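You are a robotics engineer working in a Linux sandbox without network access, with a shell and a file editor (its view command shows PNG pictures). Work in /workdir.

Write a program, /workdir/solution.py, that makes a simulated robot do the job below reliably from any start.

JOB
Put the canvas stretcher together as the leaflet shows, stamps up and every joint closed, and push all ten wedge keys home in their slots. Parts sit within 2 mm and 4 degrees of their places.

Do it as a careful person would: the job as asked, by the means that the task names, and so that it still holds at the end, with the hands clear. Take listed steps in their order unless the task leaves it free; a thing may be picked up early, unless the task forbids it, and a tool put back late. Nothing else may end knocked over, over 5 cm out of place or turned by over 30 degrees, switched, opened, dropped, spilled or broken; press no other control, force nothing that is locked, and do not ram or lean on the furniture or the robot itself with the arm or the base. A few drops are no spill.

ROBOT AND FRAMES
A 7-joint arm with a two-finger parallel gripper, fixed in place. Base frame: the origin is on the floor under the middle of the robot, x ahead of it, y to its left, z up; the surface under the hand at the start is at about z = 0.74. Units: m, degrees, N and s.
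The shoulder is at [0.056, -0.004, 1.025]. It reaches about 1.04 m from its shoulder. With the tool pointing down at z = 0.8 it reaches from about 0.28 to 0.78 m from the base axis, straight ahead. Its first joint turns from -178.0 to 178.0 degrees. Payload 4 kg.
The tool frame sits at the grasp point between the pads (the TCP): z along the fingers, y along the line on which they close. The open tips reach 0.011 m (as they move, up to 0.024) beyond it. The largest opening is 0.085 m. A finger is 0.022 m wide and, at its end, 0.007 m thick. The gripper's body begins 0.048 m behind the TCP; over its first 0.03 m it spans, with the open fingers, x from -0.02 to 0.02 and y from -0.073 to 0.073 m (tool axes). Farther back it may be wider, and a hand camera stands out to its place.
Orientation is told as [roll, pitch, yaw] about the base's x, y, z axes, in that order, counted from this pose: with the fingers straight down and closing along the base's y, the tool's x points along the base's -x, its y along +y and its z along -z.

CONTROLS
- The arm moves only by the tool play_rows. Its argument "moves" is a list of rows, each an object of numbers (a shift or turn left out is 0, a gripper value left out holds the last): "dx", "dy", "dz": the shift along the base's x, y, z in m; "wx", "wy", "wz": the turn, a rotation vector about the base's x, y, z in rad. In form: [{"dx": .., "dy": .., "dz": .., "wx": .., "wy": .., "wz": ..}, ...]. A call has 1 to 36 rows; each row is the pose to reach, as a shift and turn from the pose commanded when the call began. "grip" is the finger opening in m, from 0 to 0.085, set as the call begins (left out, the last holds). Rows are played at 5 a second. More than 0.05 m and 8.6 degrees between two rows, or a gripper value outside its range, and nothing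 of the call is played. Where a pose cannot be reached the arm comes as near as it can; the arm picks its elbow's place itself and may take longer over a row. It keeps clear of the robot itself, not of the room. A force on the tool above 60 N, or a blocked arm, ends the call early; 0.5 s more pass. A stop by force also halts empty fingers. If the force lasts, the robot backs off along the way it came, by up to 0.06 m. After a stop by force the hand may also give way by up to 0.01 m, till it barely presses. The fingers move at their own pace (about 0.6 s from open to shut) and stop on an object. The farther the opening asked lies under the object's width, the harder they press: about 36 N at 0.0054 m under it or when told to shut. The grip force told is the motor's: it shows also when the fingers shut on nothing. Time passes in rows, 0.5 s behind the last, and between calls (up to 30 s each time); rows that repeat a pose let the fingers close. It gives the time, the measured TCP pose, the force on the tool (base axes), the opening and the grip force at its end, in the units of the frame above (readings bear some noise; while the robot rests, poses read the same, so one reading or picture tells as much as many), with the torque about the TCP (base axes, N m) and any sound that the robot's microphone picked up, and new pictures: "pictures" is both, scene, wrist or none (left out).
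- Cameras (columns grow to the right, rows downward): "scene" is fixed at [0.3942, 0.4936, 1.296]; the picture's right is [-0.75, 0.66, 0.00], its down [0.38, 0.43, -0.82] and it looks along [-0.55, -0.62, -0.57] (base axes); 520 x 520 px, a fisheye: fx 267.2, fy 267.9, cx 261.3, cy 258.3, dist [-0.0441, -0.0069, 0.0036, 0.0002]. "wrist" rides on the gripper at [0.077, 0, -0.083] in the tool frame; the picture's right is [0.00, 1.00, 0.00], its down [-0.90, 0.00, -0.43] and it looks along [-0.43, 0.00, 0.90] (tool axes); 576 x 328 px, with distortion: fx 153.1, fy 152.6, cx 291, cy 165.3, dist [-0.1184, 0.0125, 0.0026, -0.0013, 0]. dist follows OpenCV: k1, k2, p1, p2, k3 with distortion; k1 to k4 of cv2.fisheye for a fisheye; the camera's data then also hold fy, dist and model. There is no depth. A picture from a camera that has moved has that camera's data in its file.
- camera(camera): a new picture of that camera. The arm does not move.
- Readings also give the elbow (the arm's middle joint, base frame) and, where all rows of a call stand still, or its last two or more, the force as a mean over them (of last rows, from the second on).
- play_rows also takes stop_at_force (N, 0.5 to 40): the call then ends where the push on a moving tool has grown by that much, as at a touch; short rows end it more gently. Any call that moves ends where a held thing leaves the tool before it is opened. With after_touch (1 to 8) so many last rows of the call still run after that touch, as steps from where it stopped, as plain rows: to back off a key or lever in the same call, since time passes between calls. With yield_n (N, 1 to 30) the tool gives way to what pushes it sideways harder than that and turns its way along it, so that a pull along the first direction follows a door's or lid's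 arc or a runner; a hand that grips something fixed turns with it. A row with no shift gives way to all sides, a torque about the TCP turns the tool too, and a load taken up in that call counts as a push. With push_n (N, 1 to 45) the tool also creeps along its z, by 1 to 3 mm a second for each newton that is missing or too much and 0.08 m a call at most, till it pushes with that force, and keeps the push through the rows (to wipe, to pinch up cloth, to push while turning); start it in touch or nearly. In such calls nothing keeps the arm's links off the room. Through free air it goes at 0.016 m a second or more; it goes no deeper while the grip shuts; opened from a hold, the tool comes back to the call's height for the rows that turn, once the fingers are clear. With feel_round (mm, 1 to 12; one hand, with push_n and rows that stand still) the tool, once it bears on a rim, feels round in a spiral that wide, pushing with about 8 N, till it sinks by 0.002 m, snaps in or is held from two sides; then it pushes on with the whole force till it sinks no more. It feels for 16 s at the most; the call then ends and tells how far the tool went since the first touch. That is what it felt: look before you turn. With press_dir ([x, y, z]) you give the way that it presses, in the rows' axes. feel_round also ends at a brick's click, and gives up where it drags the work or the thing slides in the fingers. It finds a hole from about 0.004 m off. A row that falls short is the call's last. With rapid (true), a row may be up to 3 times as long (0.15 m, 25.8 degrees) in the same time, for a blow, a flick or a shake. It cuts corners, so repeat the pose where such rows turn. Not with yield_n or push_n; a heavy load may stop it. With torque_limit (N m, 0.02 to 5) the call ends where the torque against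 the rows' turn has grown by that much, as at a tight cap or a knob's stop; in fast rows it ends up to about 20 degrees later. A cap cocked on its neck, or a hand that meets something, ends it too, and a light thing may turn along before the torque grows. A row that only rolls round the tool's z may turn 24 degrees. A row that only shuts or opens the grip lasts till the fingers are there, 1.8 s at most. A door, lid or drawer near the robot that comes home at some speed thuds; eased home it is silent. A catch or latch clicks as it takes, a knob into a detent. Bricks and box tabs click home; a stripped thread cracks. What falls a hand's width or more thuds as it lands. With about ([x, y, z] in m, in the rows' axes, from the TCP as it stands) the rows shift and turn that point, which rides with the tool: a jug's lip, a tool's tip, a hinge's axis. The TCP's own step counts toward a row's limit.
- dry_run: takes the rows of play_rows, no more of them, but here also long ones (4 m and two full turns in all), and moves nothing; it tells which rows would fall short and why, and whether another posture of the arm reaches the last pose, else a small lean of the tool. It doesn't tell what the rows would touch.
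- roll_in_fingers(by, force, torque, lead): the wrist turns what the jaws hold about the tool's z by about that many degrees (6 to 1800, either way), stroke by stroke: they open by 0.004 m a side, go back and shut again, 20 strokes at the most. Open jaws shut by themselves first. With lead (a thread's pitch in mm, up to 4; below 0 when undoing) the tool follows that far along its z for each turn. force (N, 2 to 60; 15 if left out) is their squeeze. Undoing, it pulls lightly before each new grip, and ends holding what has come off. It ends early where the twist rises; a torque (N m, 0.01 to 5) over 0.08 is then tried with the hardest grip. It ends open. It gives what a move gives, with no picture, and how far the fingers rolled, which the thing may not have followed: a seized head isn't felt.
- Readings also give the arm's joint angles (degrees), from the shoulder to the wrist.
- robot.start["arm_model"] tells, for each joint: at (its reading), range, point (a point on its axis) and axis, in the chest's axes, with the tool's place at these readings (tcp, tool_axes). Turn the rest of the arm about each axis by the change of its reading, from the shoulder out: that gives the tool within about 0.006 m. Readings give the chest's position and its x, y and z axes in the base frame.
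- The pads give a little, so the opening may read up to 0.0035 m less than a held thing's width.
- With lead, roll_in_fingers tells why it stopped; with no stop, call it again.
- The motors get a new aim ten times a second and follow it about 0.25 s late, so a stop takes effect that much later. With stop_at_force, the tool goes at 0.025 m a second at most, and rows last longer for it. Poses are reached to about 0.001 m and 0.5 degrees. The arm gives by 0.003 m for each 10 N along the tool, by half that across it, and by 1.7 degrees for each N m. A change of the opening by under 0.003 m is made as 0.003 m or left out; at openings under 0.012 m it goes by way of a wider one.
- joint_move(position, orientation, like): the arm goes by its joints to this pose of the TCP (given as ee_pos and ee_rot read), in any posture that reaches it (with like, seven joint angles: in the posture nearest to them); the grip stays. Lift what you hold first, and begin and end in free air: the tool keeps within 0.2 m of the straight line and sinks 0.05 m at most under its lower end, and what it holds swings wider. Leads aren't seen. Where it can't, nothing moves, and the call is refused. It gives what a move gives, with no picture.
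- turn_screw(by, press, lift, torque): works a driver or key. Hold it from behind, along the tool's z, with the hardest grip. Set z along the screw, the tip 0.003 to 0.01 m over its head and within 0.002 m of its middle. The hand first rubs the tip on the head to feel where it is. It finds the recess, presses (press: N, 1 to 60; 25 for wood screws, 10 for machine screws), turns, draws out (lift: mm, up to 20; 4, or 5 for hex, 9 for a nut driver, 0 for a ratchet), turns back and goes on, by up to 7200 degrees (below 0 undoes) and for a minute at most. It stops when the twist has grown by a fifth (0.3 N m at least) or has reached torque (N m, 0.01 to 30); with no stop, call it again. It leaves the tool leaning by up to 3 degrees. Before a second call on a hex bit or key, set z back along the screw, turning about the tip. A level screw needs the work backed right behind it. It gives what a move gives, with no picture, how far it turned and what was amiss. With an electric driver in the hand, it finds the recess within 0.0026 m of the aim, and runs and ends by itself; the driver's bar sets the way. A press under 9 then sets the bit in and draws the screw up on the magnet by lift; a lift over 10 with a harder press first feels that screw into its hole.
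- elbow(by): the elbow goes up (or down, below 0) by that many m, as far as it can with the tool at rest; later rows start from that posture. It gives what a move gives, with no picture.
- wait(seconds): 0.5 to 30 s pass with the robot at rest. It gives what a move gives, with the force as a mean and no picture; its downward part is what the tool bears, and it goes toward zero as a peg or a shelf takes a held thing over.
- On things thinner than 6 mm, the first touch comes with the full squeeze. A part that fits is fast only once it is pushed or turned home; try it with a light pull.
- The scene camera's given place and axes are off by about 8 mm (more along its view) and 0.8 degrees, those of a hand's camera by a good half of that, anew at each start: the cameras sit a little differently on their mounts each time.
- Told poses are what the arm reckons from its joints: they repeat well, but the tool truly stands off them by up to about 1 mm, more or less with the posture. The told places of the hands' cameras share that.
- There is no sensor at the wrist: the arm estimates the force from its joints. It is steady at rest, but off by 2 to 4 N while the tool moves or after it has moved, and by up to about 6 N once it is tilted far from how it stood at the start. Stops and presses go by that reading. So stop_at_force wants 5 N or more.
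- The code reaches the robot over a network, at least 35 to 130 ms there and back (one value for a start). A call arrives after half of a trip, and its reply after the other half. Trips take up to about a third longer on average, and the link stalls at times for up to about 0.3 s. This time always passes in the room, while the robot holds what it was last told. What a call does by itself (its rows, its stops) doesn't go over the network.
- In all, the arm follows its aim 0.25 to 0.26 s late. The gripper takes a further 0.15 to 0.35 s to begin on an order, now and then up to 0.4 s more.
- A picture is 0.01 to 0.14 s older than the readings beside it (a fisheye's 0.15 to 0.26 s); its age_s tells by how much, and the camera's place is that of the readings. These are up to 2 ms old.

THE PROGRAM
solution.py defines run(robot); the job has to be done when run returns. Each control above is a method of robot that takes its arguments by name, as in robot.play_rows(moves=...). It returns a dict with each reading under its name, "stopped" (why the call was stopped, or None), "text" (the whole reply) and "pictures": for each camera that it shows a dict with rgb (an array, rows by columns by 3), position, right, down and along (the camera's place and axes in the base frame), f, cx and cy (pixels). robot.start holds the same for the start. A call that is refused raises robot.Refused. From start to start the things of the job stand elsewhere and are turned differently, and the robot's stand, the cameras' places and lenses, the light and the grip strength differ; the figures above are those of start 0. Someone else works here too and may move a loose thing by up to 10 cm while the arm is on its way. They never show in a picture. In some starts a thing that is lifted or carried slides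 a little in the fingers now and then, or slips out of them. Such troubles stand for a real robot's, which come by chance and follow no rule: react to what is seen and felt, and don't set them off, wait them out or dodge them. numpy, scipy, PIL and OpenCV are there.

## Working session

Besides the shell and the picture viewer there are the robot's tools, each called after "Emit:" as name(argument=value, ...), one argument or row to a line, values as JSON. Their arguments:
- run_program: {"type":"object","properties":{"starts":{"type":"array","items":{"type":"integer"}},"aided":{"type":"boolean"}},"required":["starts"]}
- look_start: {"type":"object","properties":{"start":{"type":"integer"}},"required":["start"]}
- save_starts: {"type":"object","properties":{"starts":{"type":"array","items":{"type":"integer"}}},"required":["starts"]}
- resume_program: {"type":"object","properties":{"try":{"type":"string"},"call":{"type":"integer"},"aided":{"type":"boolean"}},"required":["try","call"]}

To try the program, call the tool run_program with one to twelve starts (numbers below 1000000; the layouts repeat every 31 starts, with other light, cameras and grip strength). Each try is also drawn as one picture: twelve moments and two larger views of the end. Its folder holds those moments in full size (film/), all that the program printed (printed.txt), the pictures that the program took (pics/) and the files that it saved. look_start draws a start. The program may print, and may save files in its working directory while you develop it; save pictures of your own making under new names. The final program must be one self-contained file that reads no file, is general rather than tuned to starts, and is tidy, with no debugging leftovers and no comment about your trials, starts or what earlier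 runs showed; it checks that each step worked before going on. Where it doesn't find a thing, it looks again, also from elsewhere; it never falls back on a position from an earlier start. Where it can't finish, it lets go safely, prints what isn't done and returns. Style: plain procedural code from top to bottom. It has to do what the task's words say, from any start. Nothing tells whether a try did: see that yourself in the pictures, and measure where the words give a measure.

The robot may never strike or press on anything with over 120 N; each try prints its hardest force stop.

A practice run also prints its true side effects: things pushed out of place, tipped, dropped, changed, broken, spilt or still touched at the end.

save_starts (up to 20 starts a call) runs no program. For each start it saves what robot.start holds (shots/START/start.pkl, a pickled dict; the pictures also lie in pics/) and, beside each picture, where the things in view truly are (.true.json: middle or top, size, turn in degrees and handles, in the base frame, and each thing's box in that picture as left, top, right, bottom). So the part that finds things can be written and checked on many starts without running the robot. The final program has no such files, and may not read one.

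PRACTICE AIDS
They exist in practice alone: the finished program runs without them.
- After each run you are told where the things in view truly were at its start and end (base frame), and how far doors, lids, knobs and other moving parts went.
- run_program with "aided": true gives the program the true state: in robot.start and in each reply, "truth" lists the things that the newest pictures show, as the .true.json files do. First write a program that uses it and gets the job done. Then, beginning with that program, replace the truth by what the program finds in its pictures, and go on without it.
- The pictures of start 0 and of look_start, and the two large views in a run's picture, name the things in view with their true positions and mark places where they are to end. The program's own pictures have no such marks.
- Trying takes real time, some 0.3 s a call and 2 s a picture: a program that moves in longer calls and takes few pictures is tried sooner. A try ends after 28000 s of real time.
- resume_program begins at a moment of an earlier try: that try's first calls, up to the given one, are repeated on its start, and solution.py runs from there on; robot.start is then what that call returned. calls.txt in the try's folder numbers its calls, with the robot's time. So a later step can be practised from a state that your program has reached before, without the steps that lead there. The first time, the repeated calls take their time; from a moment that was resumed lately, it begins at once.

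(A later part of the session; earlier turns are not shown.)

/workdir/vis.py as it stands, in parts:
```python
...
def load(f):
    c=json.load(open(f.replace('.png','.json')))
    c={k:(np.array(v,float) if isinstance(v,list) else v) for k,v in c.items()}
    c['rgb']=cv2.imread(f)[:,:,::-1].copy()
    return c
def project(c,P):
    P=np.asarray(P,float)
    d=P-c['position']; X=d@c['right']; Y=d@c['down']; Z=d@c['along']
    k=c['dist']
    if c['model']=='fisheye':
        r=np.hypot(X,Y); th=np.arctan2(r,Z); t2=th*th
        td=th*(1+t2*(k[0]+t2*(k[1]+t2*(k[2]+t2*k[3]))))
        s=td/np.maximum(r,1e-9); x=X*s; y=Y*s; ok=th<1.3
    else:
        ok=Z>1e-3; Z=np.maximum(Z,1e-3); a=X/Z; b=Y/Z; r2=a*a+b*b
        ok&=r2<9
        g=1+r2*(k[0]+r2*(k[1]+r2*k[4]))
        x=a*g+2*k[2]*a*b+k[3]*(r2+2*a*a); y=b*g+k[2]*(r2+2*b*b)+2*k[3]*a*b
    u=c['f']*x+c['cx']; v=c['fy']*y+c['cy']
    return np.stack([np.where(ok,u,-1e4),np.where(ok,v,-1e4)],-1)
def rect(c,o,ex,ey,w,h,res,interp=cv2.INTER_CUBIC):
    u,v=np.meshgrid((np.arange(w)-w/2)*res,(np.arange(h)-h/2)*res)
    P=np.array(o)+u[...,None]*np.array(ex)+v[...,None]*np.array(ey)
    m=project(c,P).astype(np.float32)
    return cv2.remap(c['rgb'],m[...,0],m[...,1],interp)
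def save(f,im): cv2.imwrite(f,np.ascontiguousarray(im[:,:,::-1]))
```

Emit:
run_program(
  starts=[1],
  aided=true,
)

```text
start 1: the program ran to its end; ended at 67 s after 36 calls; force stops 0; side effects: none; picture: runs/003_start1/film.png
truly, at the start (base frame, m): short stretcher bar middle [0.407, 0.026, 0.75], turned 18.0 degrees; short stretcher bar middle [0.449, -0.415, 0.75], turned 6.0 degrees; crossbar middle [0.38, 0.249, 0.75], turned -98.0 degrees; long stretcher bar middle [0.469, -0.324, 0.75], turned 172.0 degrees; wedge key middle [0.413, 0.407, 0.751], turned 180.0 degrees; wedge key middle [0.396, -0.511, 0.751], turned -20.0 degrees; wedge key middle [0.465, 0.407, 0.751], turned 180.0 degrees; wedge key middle [0.445, -0.528, 0.751], turned -20.0 degrees; wedge key middle [0.517, 0.407, 0.751], turned 180.0 degrees; wedge key middle [0.494, -0.546, 0.751], turned -20.0 degrees; wedge key middle [0.569, 0.407, 0.751], turned 180.0 degrees; wedge key middle [0.543, -0.564, 0.751], turned -20.0 degrees; wedge key middle [0.621, 0.407, 0.751], turned 180.0 degrees; wedge key middle [0.591, -0.581, 0.751], turned -20.0 degrees; long stretcher bar middle [0.57, -0.07, 0.75], turned -90.0 degrees; leaflet middle [0.81, 0.028, 0.873], turned -89.0 degrees
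truly, at the end (base frame, m): short stretcher bar middle [0.407, 0.026, 0.75], turned 18.0 degrees; short stretcher bar middle [0.449, -0.415, 0.75], turned 6.0 degrees; crossbar middle [0.38, 0.249, 0.75], turned -98.0 degrees; long stretcher bar middle [0.469, -0.324, 0.75], turned 172.0 degrees; wedge key middle [0.396, -0.511, 0.751], turned -20.0 degrees; wedge key middle [0.445, -0.528, 0.751], turned -20.0 degrees; wedge key middle [0.494, -0.546, 0.751], turned -20.0 degrees; wedge key middle [0.569, 0.407, 0.751], turned 180.0 degrees; wedge key middle [0.543, -0.564, 0.751], turned -20.0 degrees; wedge key middle [0.621, 0.407, 0.751], turned 180.0 degrees; wedge key middle [0.591, -0.581, 0.751], turned -20.0 degrees; long stretcher bar middle [0.57, -0.07, 0.75], turned -90.0 degrees
-40.   0.] -> [0.612, 0.05, 0.8796] [-0.1, -39.9, 0.0] None [24.0, 30.0, 21.7, 122.5, 24.9, -11.7, 144.9]
go [0.6123 0.05   0.7959] [  0. -40.   0.] -> [0.6125, 0.0499, 0.7958] [0.0, -39.9, 0.0] None [25.3, 43.7, 24.3, 124.7, 18.1, -26.9, 147.6]
go [0.6123 0.05   0.88  ] [  0. -40.   0.] -> [0.6119, 0.0502, 0.879] [-0.1, -39.9, 0.1] None [23.7, 30.1, 21.4, 122.5, 24.6, -11.8, 145.3]
go [0.4423 0.16   0.88  ] [  0. -40.   0.] -> [0.4423, 0.1606, 0.8798] [-0.2, -40.0, 0.2] None [80.0, 27.5, 52.0, 143.1, -8.0, -14.3, 150.5]
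go [0.4423 0.16   0.7709] [  0. -40.   0.] -> [0.4418, 0.1605, 0.7707] [-0.1, -40.0, 0.0] None [43.6, 46.0, 3.4, 144.9, -32.3, -47.3, 167.9]
go [0.4423 0.16   0.88  ] [  0. -40.   0.] -> [0.4422, 0.1604, 0.8801] [0.0, -39.9, 0.1] None [70.7, 23.8, 38.8, 142.8, -32.9, -16.7, 175.7]
go [0.4773 0.407  0.88  ] [  0. -40.   0.] -> [0.4777, 0.4066, 0.8798] [0.0, -40.0, 0.0] None [97.3, 50.7, 59.5, 103.3, -22.7, 21.9, 140.0]
go [0.4773 0.407  0.7709] [  0. -40.   0.] -> [0.4774, 0.4074, 0.7711] [0.1, -39.9, 0.0] None [92.0, 60.8, 49.1, 104.8, -28.3, 9.5, 138.2]
go [0.4773 0.407  0.88  ] [  0. -40.   0.] -> [0.4771, 0.4076, 0.8797] [0.0, -40.0, 0.0] None [97.6, 51.1, 60.1, 103.1, -23.8, 22.2, 140.8]
go [0.451  0.0849 0.88  ] [  0. -40. 108.] -> [0.4506, 0.0853, 0.8804] [0.2, -40.1, 107.6] None [-17.7, 38.5, -7.0, 101.2, 147.1, -66.4, 139.6]
go [0.451  0.0849 0.7709] [  0. -40. 108.] -> [0.4508, 0.0854, 0.7708] [-0.2, -40.0, 108.0] None [-18.4, 51.4, -8.1, 103.0, 144.8, -53.6, 148.3]
go [0.337  0.0477 0.7709] [  0. -40. 108.] -> [0.3366, 0.0485, 0.7709] [-0.2, -39.9, 108.0] None [-29.0, 46.7, -8.6, 122.3, 145.1, -44.2, 161.9]
go [0.337  0.0477 0.95  ] [  0. -40. 108.] -> [0.3365, 0.0478, 0.9503] [-0.2, -39.5, 108.0] None [-28.4, 21.1, -7.3, 115.9, 151.3, -72.4, 144.9]
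go [0.4  0.1  0.95] [0. 0. 0.] -> [0.4003, 0.1004, 0.9497] [-0.3, 0.1, -0.2] None [39.9, 13.6, 28.5, 111.6, 172.6, -56.7, -8.1]
go [0.4  0.1  0.88] [0. 0. 0.] -> [0.3996, 0.1001, 0.8796] [-0.2, 0.1, -0.1] None [37.0, 20.7, 26.4, 118.4, 167.2, -43.9, -2.8]
go [ 0.363  -0.0329  0.88  ] [  0. -40. -72.] -> [0.3625, -0.0326, 0.88] [0.0, -40.1, -72.0] None [86.1, 56.1, 87.9, 135.9, 147.6, -33.1, -51.4]
go [ 0.363  -0.0329  0.7809] [  0. -40. -72.] -> [0.3627, -0.033, 0.7806] [0.0, -40.1, -72.1] None [75.0, 62.3, 63.0, 138.3, 128.8, -16.5, -49.1]
go [ 0.363  -0.0329  0.95  ] [  0. -40. -72.] -> [0.3626, -0.0322, 0.95] [0.3, -39.8, -72.0] None [92.4, 52.0, 102.4, 130.9, 158.0, -44.0, -51.4]
```

```bash
cd /workdir; cat > sheet.py <<'EOF'
import cv2,numpy as np,glob,sys
d=sys.argv[1]; a=int(sys.argv[2]); b=int(sys.argv[3]); cols=int(sys.argv[4]) if len(sys.argv)>4 else 3; sc=float(sys.argv[5]) if len(sys.argv)>5 else 1
fs=sorted(glob.glob(glob.glob(f'runs/{d}*')[0]+'/pics/*wrist.png'))[a:b]
ims=[]
for f in fs:
    im=cv2.resize(cv2.imread(f),None,fx=sc,fy=sc,interpolation=cv2.INTER_CUBIC); cv2.putText(im,f.split('/')[-1][:-10],(5,20),0,0.6,(0,255,255),2); ims.append(im)
while len(ims)%cols: ims.append(ims[0]*0)
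cv2.imwrite('v/w.png',np.vstack([np.hstack(ims[i:i+cols]) for i in range(0,len(ims),cols)]))
EOF
python3 sheet.py 003 1 19
```

```text
(no output)
```

View /workdir/v/w.png

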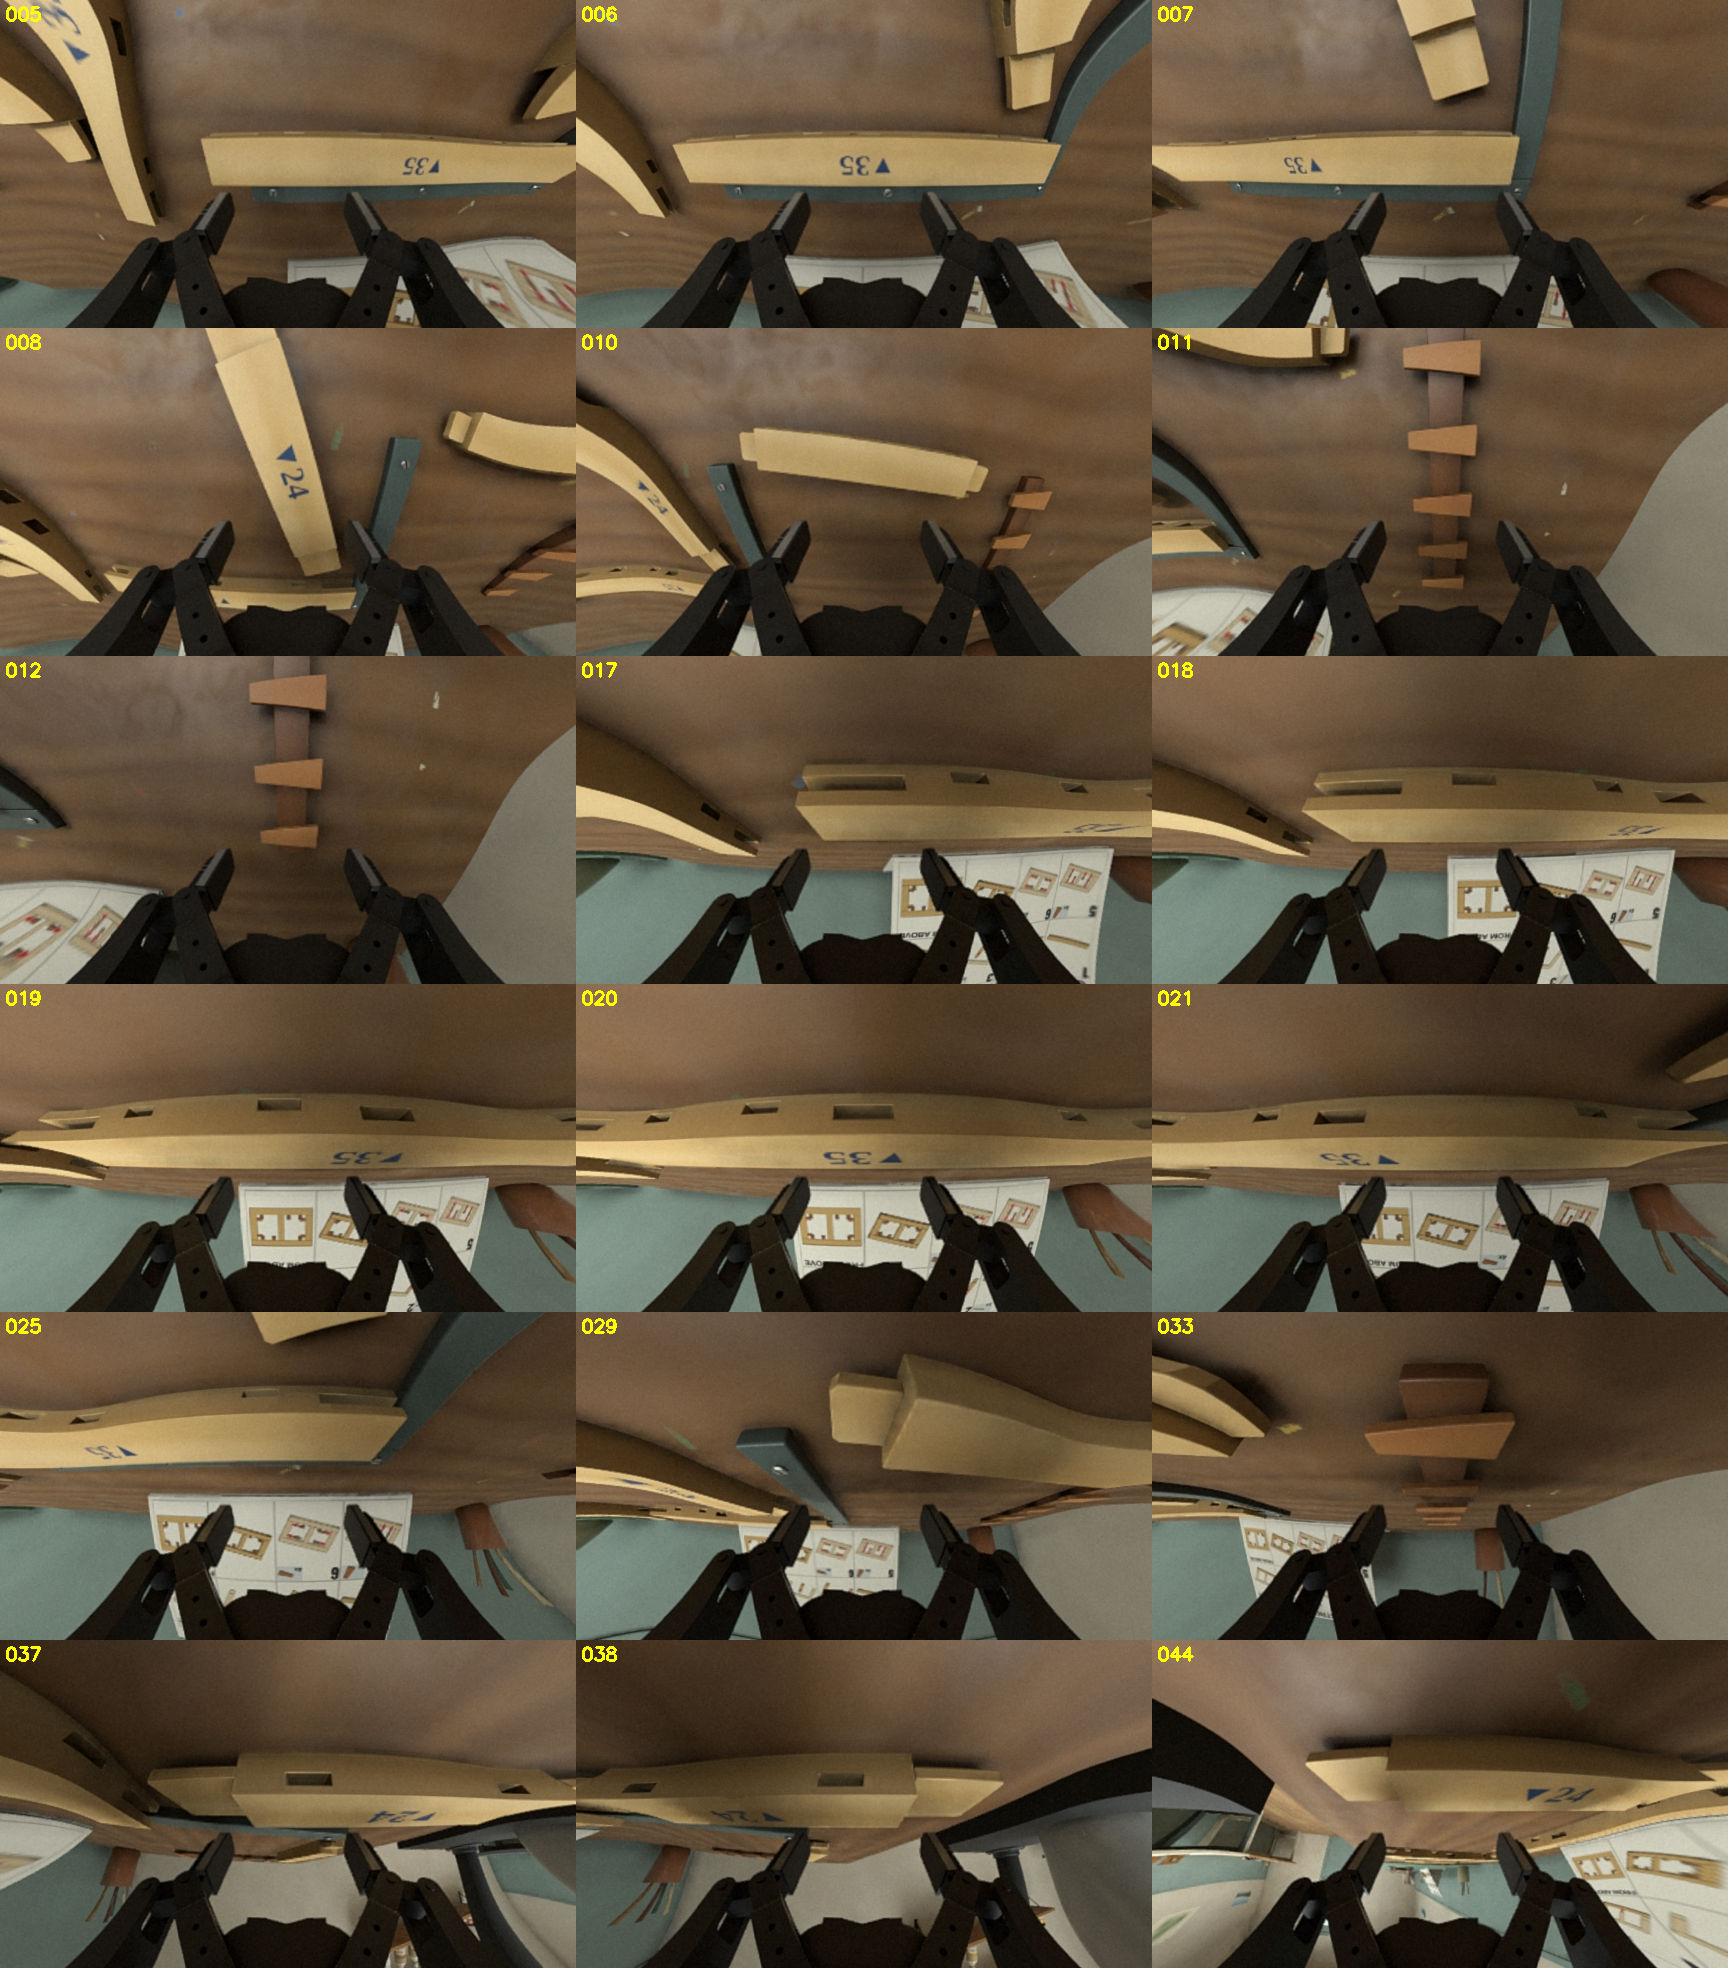

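```bash
cd /workdir; cat >> vis.py <<'EOF'
def grid(im,res,step=0.01,o=(0,0)):
    im=im.copy(); h,w=im.shape[:2]
    for k in range(-60,61):
        x=int(round(w/2+(k*step-o[0])/res)); y=int(round(h/2+(k*step-o[1])/res))
        if 0<=x<w:
            im[:8,x]=(255,255,0); im[8::6,x]=(255,255,0); cv2.putText(im,str(int(round(k*step*1000))),(x+2,18),0,0.4,(255,255,0),1)
        if 0<=y<h:
            im[y,:8]=(255,255,0); im[y,8::6]=(255,255,0); cv2.putText(im,str(int(round(k*step*1000))),(8,y-2),0,0.4,(255,255,0),1)
    return im
EOF
python3 -c "
from vis import *
out=[]
for i,y in ((17,-0.21),(18,-0.18),(19,-0.11),(20,-0.07),(25,0.055)):
    c=load(f'runs/003_start1/pics/{i:03d}_wrist.png')
    im=rect(c,[0.55,y,0.75],[0,-1,0],[0,0,-1],1400,330,0.0001)
    im=np.clip(im*1.6,0,255).astype(np.uint8)
    out.append(grid(im,0.0001,o=(-(y+0.07),0)))
save('v/a.png',np.vstack(out))
"
```

```text
(no output)
```

View /workdir/v/a.png

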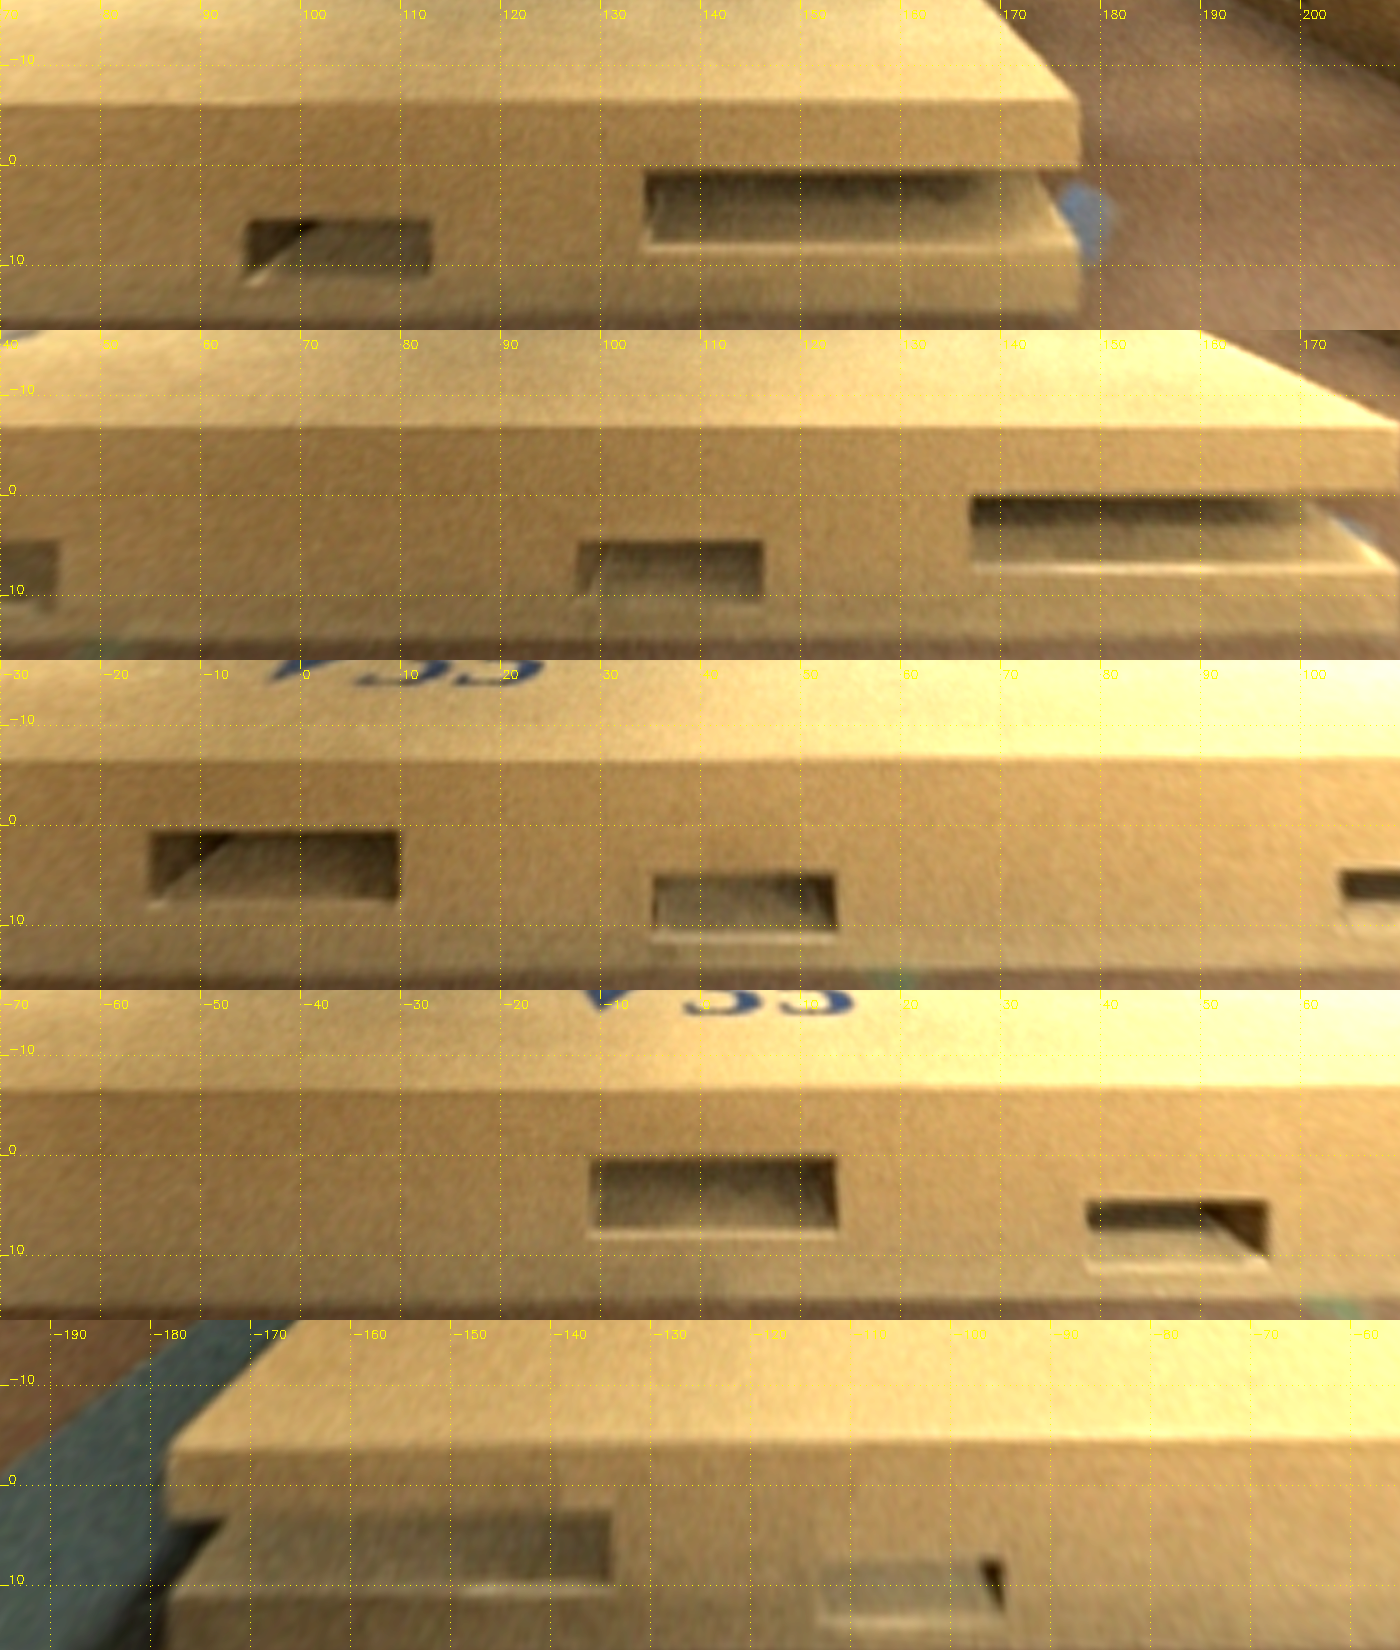

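```bash
cd /workdir; cat > fit0.py <<'EOF'
from vis import *
from scipy.optimize import least_squares
from scipy.spatial.transform import Rotation as Rot
from scipy.ndimage import map_coordinates
def corrected(c,m):
    A=np.stack([c['right'],c['down'],c['along']],1)
    u,_,vt=np.linalg.svd(A); A=u@vt
    B=A@Rot.from_rotvec(m[3:6]).as_matrix()
    d=dict(c); d['position']=c['position']+A@m[:3]; d['right'],d['down'],d['along']=B.T
    return d
def place(q,P):
    c,s=np.cos(q[2]),np.sin(q[2])
    return np.stack([q[0]+c*P[:,0]-s*P[:,1],q[1]+s*P[:,0]+c*P[:,1],P[:,2]],1)
def outline(poly,z,step=0.004,skip=()):
    P=[];N=[]
    for i in range(len(poly)):
        if i in skip: continue
        a=np.array(poly[i]);b=np.array(poly[(i+1)%len(poly)]);L=np.linalg.norm(b-a);t=(b-a)/L
        for s in np.linspace(0.003,L-0.003,max(2,int(L/step))):
            P.append([*(a+t*s),z]);N.append([t[1],-t[0],0])
    return np.array(P),np.array(N)
def box(l,w): return [(-l/2,-w/2),(l/2,-w/2),(l/2,w/2),(-l/2,w/2)]
def edges(c,q,P,N,rng):
    g=c['g']; W=place(q,P); uv=project(c,W)
    T=np.stack([-N[:,1],N[:,0],N[:,2]],1)
    t=project(c,place(q,P+1e-4*T))-uv; n0=project(c,place(q,P+1e-4*N))-uv
    n=np.stack([t[:,1],-t[:,0]],1); n/=np.linalg.norm(n,axis=1,keepdims=True)+1e-12; n*=np.sign((n*n0).sum(1))[:,None]
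    s=np.arange(-rng-1,rng+1.01,0.25)
    X=uv[:,None]+s[None,:,None]*n[:,None]
    I=map_coordinates(g,[X[...,1],X[...,0]],order=3,mode='nearest')
    G=I[:,:-4]-I[:,4:]; ss=s[2:-2]
    k=np.clip(G.argmax(1),1,G.shape[1]-2); i=np.arange(len(k))
    a,b,d=G[i,k-1],G[i,k],G[i,k+1]
    off=ss[k]+0.25*np.clip(0.5*(a-d)/(a-2*b+d-1e-9),-1,1)
    r2=((uv[:,0]-c['cx'])/c['f'])**2+((uv[:,1]-c['cy'])/c['f'])**2
    ok=(b>12)&(uv[:,0]>5)&(uv[:,0]<570)&(uv[:,1]>5)&(uv[:,1]<195)&(r2<1.6)&(np.abs(off)<rng)
    return ok,uv+off[:,None]*n,n
if __name__=='__main__':
    ids=[0,5,6,7,8,10,17,18,19,20,21,25,29,37,38,44]
    cs=[load(f'runs/003_start1/pics/{i:03d}_wrist.png') for i in ids]
    for c in cs: c['g']=c['rgb'][...,1].astype(float)
    objs=[([0.57,-0.07,np.radians(-90)],outline(box(.35,.04),.76)),([0.407,0.026,np.radians(18)],outline(box(.16,.04),.76,skip=(1,3))),([0.38,0.249,np.radians(-98)],outline(box(.16,.03),.76))]
    x=np.r_[np.zeros(6),np.concatenate([o[0] for o in objs])]; x0=x.copy()
    for rng in (10,8,5,3,2,2):
        obs=[]
        for c in cs:
            cc=corrected(c,x[:6])
            for j,(q,(P,N)) in enumerate(objs):
                ok,e,n=edges(cc,x[6+3*j:9+3*j],P,N,rng)
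                if ok.sum()>5: obs.append((c,j,P[ok],e[ok],n[ok]))
        def res(x):
            return np.concatenate([((project(corrected(c,x[:6]),place(x[6+3*j:9+3*j],P))-e)*n).sum(1) for c,j,P,e,n in obs]+[(x-x0)[6:]/0.002])
        r=least_squares(res,x,loss='soft_l1',f_scale=0.5,x_scale=0.001); x=r.x
        print(rng,len(r.fun),np.median(abs(r.fun)),(x[:3]*1000).round(2),np.degrees(x[3:6]).round(2),x[6:].round(4))
    np.save('m1.npy',x)
    for c,j,P,e,n in obs:
        rr=((project(corrected(c,x[:6]),place(x[6+3*j:9+3*j],P))-e)*n).sum(1); print(j,len(rr),np.median(rr).round(2),np.median(abs(rr)).round(2),end=' | ')
EOF
python3 fit0.py
```

```text
10 1905 0.45293010106809417 [2.94 3.03 3.32] [ 0.35 -0.2   0.02] [ 0.5705 -0.0683 -1.5697  0.4353  0.0368  0.3115  0.3798  0.2498 -1.716 ]
8 1872 0.4027984476465031 [3.25 3.13 3.35] [ 0.36 -0.25  0.02] [ 0.5707 -0.0682 -1.5694  0.4135  0.0298  0.311   0.3798  0.2501 -1.7177]
5 1874 0.4175843634183529 [3.14 3.06 3.32] [ 0.35 -0.23  0.03] [ 0.5706 -0.0683 -1.5696  0.3951  0.0239  0.3122  0.3798  0.2501 -1.7177]
3 1839 0.2609308214075562 [4.9  3.39 3.92] [ 0.3  -0.22  0.03] [ 0.5713 -0.0666 -1.5693  0.4024  0.0279  0.3085  0.3804  0.2518 -1.7166]
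2 1809 0.21802372110937662 [5.87 3.57 4.38] [ 0.23 -0.18  0.03] [ 0.5718 -0.0655 -1.5693  0.4056  0.0298  0.3087  0.3809  0.2529 -1.7161]
2 1800 0.2166641329622895 [5.92 3.58 4.44] [ 0.22 -0.17  0.03] [ 0.5718 -0.0655 -1.5694  0.4065  0.0302  0.3092  0.3809  0.2529 -1.716 ]
0 189 -0.11 0.22 | 1 80 -0.12 0.19 | 2 89 -0.05 0.2 | 0 135 0.11 0.16 | 0 190 0.22 0.22 | 0 129 0.14 0.15 | 1 63 -0.02 0.16 | 2 9 0.18 0.35 | 2 87 0.29 0.35 | 0 74 0.18 0.55 | 0 97 -0.03 0.15 | 0 116 0.12 0.19 | 0 118 -0.0 0.11 | 0 107 -0.04 0.12 | 0 101 -0.18 0.47 | 1 21 0.6 0.91 | 2 33 -0.25 0.27 | 0 10 0.24 0.24 | 1 67 -0.46 0.46 | 1 51 -0.82 0.82 | 0 25 0.14 0.21 | 
```

```bash
cd /workdir; sed -i 's#(x-x0)\[6:\]/0.002#(x-x0)[6:]/0.00002#' fit0.py; python3 fit0.py; cat > m2.py <<'EOF'
from fit0 import *
x=np.load('m1.npy')
L=lambda i: corrected(load(f'runs/003_start1/pics/{i:03d}_wrist.png'),x[:6])
out=[]
for i,y in ((17,-0.21),(18,-0.18),(19,-0.11),(20,-0.07)):
    im=rect(L(i),[0.55,y,0.75],[0,-1,0],[0,0,-1],1400,260,0.0001)
    im=np.clip(im*1.6,0,255).astype(np.uint8)
    out.append(grid(im,0.0001,0.005,o=(-(y+0.07),0)))
a=np.radians(18); ex=np.array([np.cos(a),np.sin(a),0]); ey=np.array([-np.sin(a),np.cos(a),0])
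for i,s in ((37,0.06),(38,-0.06)):
    im=rect(L(i),np.array([0.407,0.026,0.75])-0.02*ey+s*ex,ex,[0,0,-1],1400,260,0.0001)
    im=np.clip(im*1.6,0,255).astype(np.uint8)
    out.append(grid(im,0.0001,0.005,o=(s,0)))
save('v/a.png',np.vstack(out))
out=[]
im=rect(L(7),np.array([0.407,0.026,0.7535])+0.1*ex,ex,-ey,700,600,0.0001); o1=grid(im,0.0001,0.005,o=(0.1,0))
a=np.radians(-98); ex=np.array([np.cos(a),np.sin(a),0]); ey=np.array([-np.sin(a),np.cos(a),0])
im=rect(L(29),np.array([0.38,0.249,0.7535])+0.08*ex,ex,-ey,700,600,0.0001); o2=grid(im,0.0001,0.005,o=(0.08,0))
im=rect(L(11),np.array([0.465,0.407,0.7538]),[0,-1,0],[-1,0,0],700,500,0.0001); o3=grid(im,0.0001,0.005)
im=rect(L(33),np.array([0.413,0.407,0.7538]),[0,-1,0],[-1,0,0],700,500,0.0001); o4=grid(im,0.0001,0.005)
save('v/b.png',np.clip(np.vstack([np.hstack([o1,o2]),np.hstack([o3,o4])])*1.2,0,255).astype(np.uint8))
EOF
python3 m2.py
```

```text
10 1905 0.4842059598962403 [1.2  2.88 3.43] [ 0.32 -0.17  0.05] [ 0.5703 -0.07   -1.5708  0.407   0.026   0.3142  0.38    0.249  -1.7104]
8 1881 0.44278673611809116 [1.19 2.98 3.63] [ 0.33 -0.17  0.05] [ 0.5705 -0.07   -1.5708  0.407   0.026   0.3142  0.38    0.249  -1.7104]
5 1870 0.427099739891578 [1.19 2.97 3.56] [ 0.32 -0.16  0.05] [ 0.5705 -0.07   -1.5708  0.407   0.026   0.3142  0.38    0.249  -1.7104]
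3 1839 0.40786062712535676 [1.04 3.03 3.58] [ 0.33 -0.12  0.05] [ 0.5706 -0.07   -1.5708  0.407   0.026   0.3142  0.38    0.249  -1.7104]
2 1803 0.3672031694349565 [1.11 3.12 3.56] [ 0.32 -0.13  0.04] [ 0.5708 -0.07   -1.5708  0.407   0.026   0.3142  0.38    0.249  -1.7104]
2 1806 0.36015094205254644 [1.13 3.13 3.6 ] [ 0.33 -0.13  0.04] [ 0.5708 -0.07   -1.5708  0.407   0.026   0.3142  0.38    0.249  -1.7104]
0 190 -0.15 0.26 | 1 80 -0.12 0.17 | 2 89 -0.1 0.26 | 0 135 -0.29 0.54 | 0 191 0.4 0.46 | 0 129 -0.05 0.25 | 1 63 -0.17 0.26 | 2 9 0.62 0.62 | 2 87 0.22 0.43 | 0 72 0.47 0.61 | 0 97 0.12 0.16 | 0 115 0.35 0.43 | 0 118 0.26 0.32 | 0 108 0.19 0.21 | 0 101 0.05 0.87 | 1 22 0.41 0.65 | 2 29 0.05 0.34 | 0 23 -0.34 0.34 | 1 39 -1.64 1.64 | 1 12 -1.39 1.39 | 0 22 -0.36 0.49 | 1 66 -0.49 0.68 | 
```

View /workdir/v/a.png

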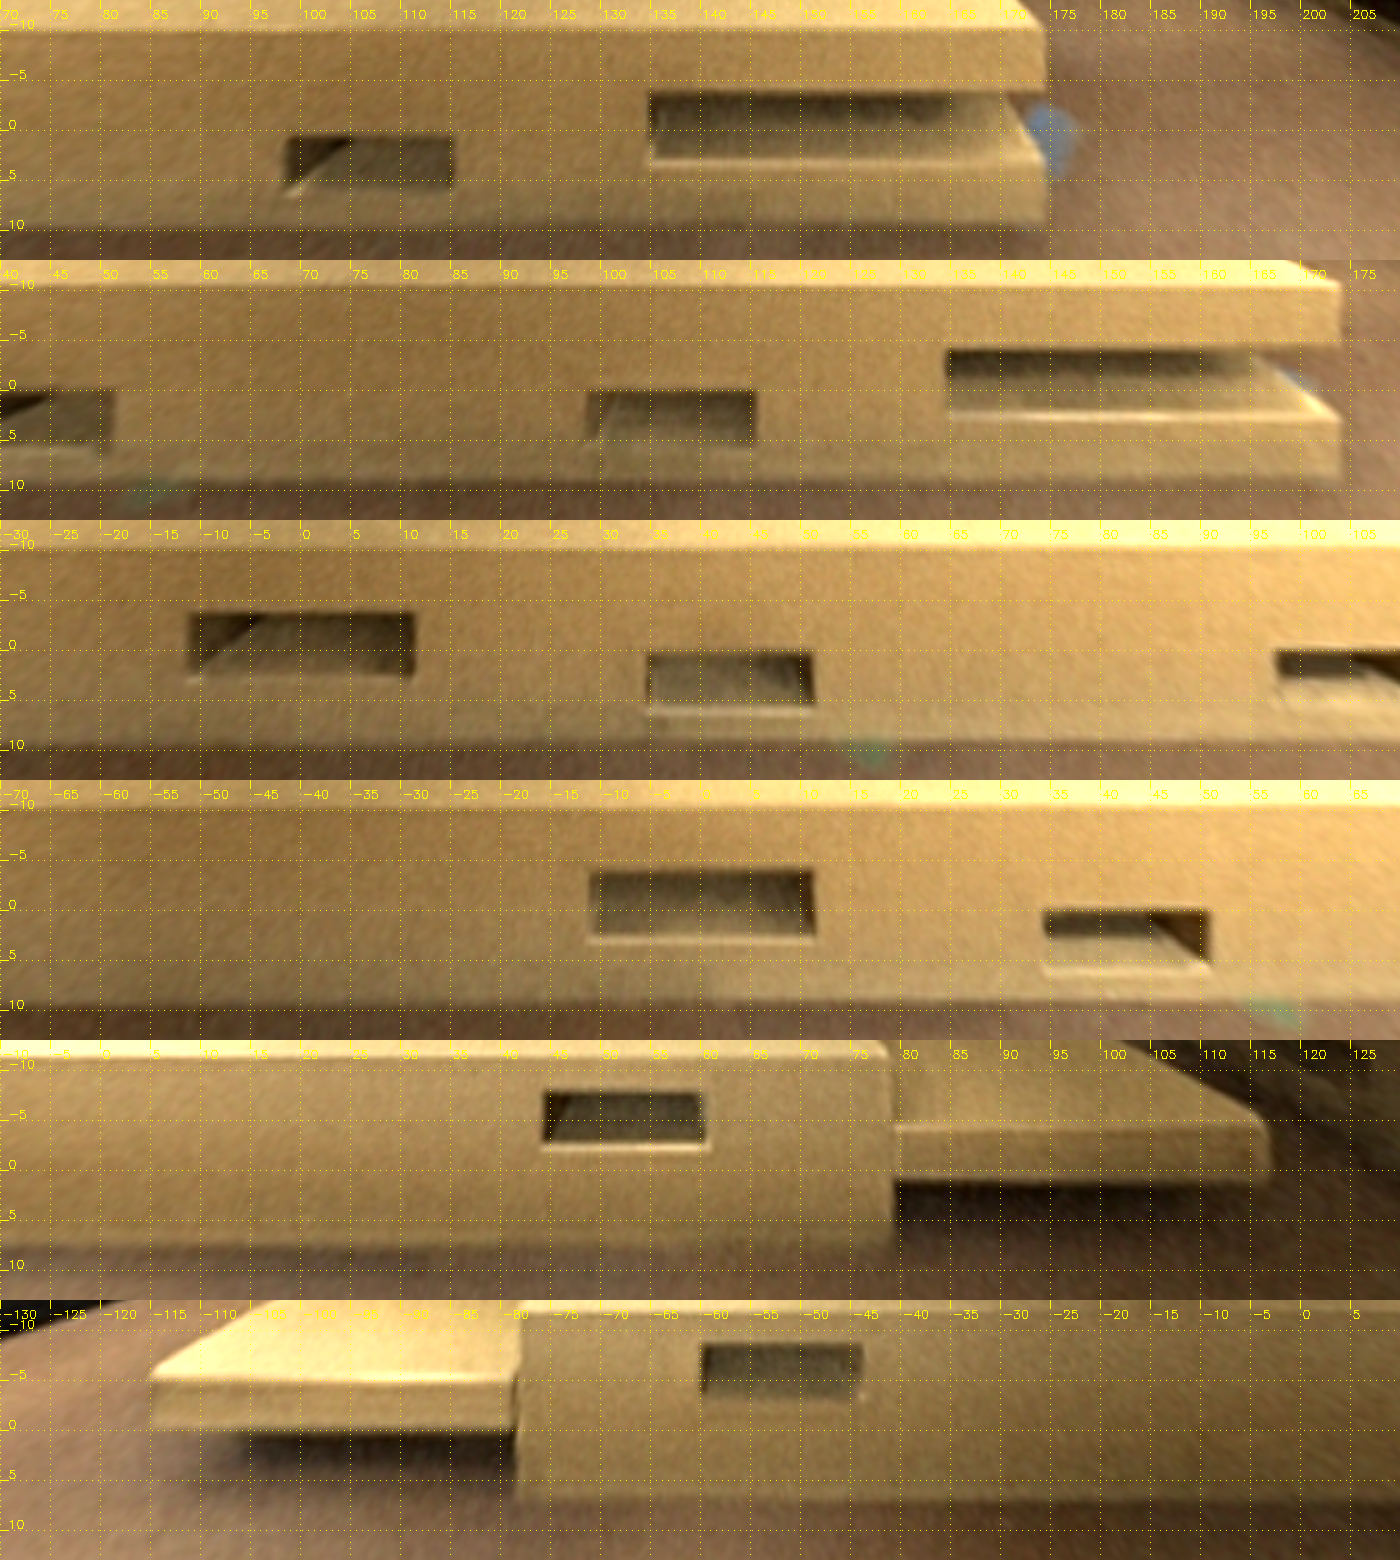

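View /workdir/v/b.png

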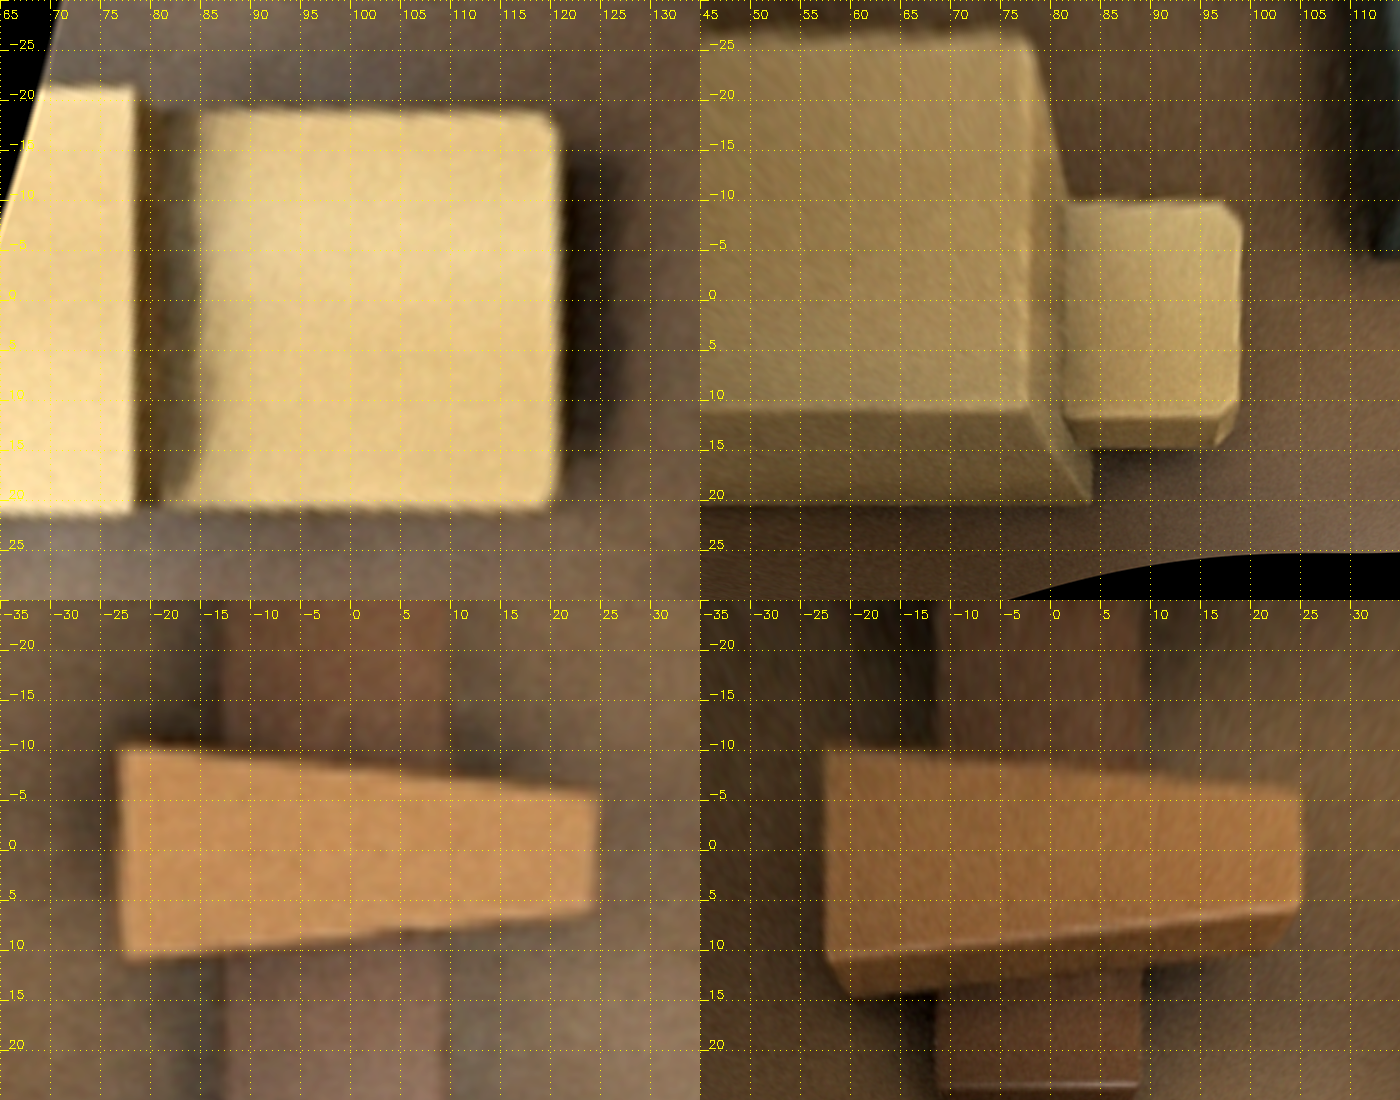

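```bash
cd /workdir; cat > base.py <<'EOF'
import numpy as np, cv2, pickle
from scipy.spatial.transform import Rotation as Rot
R0=np.diag([-1.,1.,-1.])
def tool_R(rot): return Rot.from_euler('xyz',rot,degrees=True).as_matrix()@R0
def rot_of(R): return Rot.from_matrix(R@R0.T).as_euler('xyz',degrees=True)
def row(d,w=(0,0,0)): return dict(zip(('dx','dy','dz','wx','wy','wz'),map(float,np.r_[d,w])))
class Arm:
    def __init__(s,robot):
        s.r=robot; s.last=robot.start
    @property
    def p(s): return np.array(s.last['ee_pos'],float)
    @property
    def R(s): return tool_R(s.last['ee_rot'])
    def show(s,t=''):
        l=s.last; print(t,l['clock'],l['ee_pos'],l['ee_rot'],'F',l['contact_force'],'M',l['moment'],'op',l['opening'],l['grasp_force'],l['stopped'] or '', [int(j) for j in l['joint angles']])
    def play(s,rows,t='',**kw):
        s.last=s.r.play_rows(moves=rows,**kw); s.show(t); return s.last
    def go(s,p,yaw=None,step=0.045,hold=0,**kw):
        p=np.array(p,float); y0=s.last['ee_rot'][2]
        if yaw is None: yaw=y0
        dy=(yaw-y0+180)%360-180
        daz=(np.degrees(np.arctan2(p[1],p[0]-0.06)-np.arctan2(s.p[1],s.p[0]-0.06))+180)%360-180
        j=s.last['joint angles'][6]+dy-daz
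        if abs(dy)>20 and abs(j)>185: dy-=360*np.sign(j)
        d=p-s.p
        n=int(max(1,np.ceil(np.linalg.norm(d)/step),np.ceil(abs(dy)/8.3)))
        if n>34:
            s.go(s.p+d/2,y0+dy/2,step); return s.go(p,yaw,step,hold,**kw)
        r0=np.array(s.last['ee_rot'],float)
        rows=[]
        for i in range(n):
            f=(i+1)/n
            rows.append(row(d*f,Rot.from_matrix(tool_R([r0[0]*(1-f),r0[1]*(1-f),y0+dy*f])@s.R.T).as_rotvec()))
        return s.play(rows+rows[-1:]*hold,'go %s %.1f ->'%(p.round(4),yaw),**kw)
    def by(s,d,n=1,hold=0,**kw):
        rows=[row(np.array(d)*(i+1)/n) for i in range(n)]
        return s.play(rows+rows[-1:]*hold,'by %s ->'%(np.array(d)*1000).round(2),**kw)
EOF
cat base.py > solution.py; cat >> solution.py <<'EOF'
def run(robot):
    a=Arm(robot)
    a.go([0.42,-0.15,0.9],180,grip=0.024)
    a.go([0.42,-0.15,0.77],180); a.go([0.42,-0.15,0.77],180); a.go([0.42,-0.15,0.77],180,hold=2)
    for k in range(4): a.by([0,0,0.0002])
    for k in range(4): a.by([0,0,-0.0002])
    for k in range(3): a.by([0.0003,0,0])
    a.by([0,0,-0.015],3,stop_at_force=6); print(a.last['text'])
    a.by([0,0,0],hold=2)
    for k in range(5): a.by([0,0,-0.001],hold=2)
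    for k in range(10): a.by([0,0,0.001],hold=2)
    for g in (0.0,0.012,0.03,0.04,0.06,0.085):
        a.go([0.42,-0.15,0.772],180,grip=g,hold=6)
        a.by([0,0,-0.03],3,stop_at_force=6)
        a.by([0,0,-0.002],hold=2)
    a.go([0.42,-0.15,0.85],180)
    for yaw in (180,-90,-30,90,30):
        for z in (0.80,0.88):
            c=np.radians(yaw)
            a.go([0.55+0.03*np.cos(c),0.03+0.03*np.sin(c),z],yaw,pictures='wrist')
EOF
```

```text
(no output)
```

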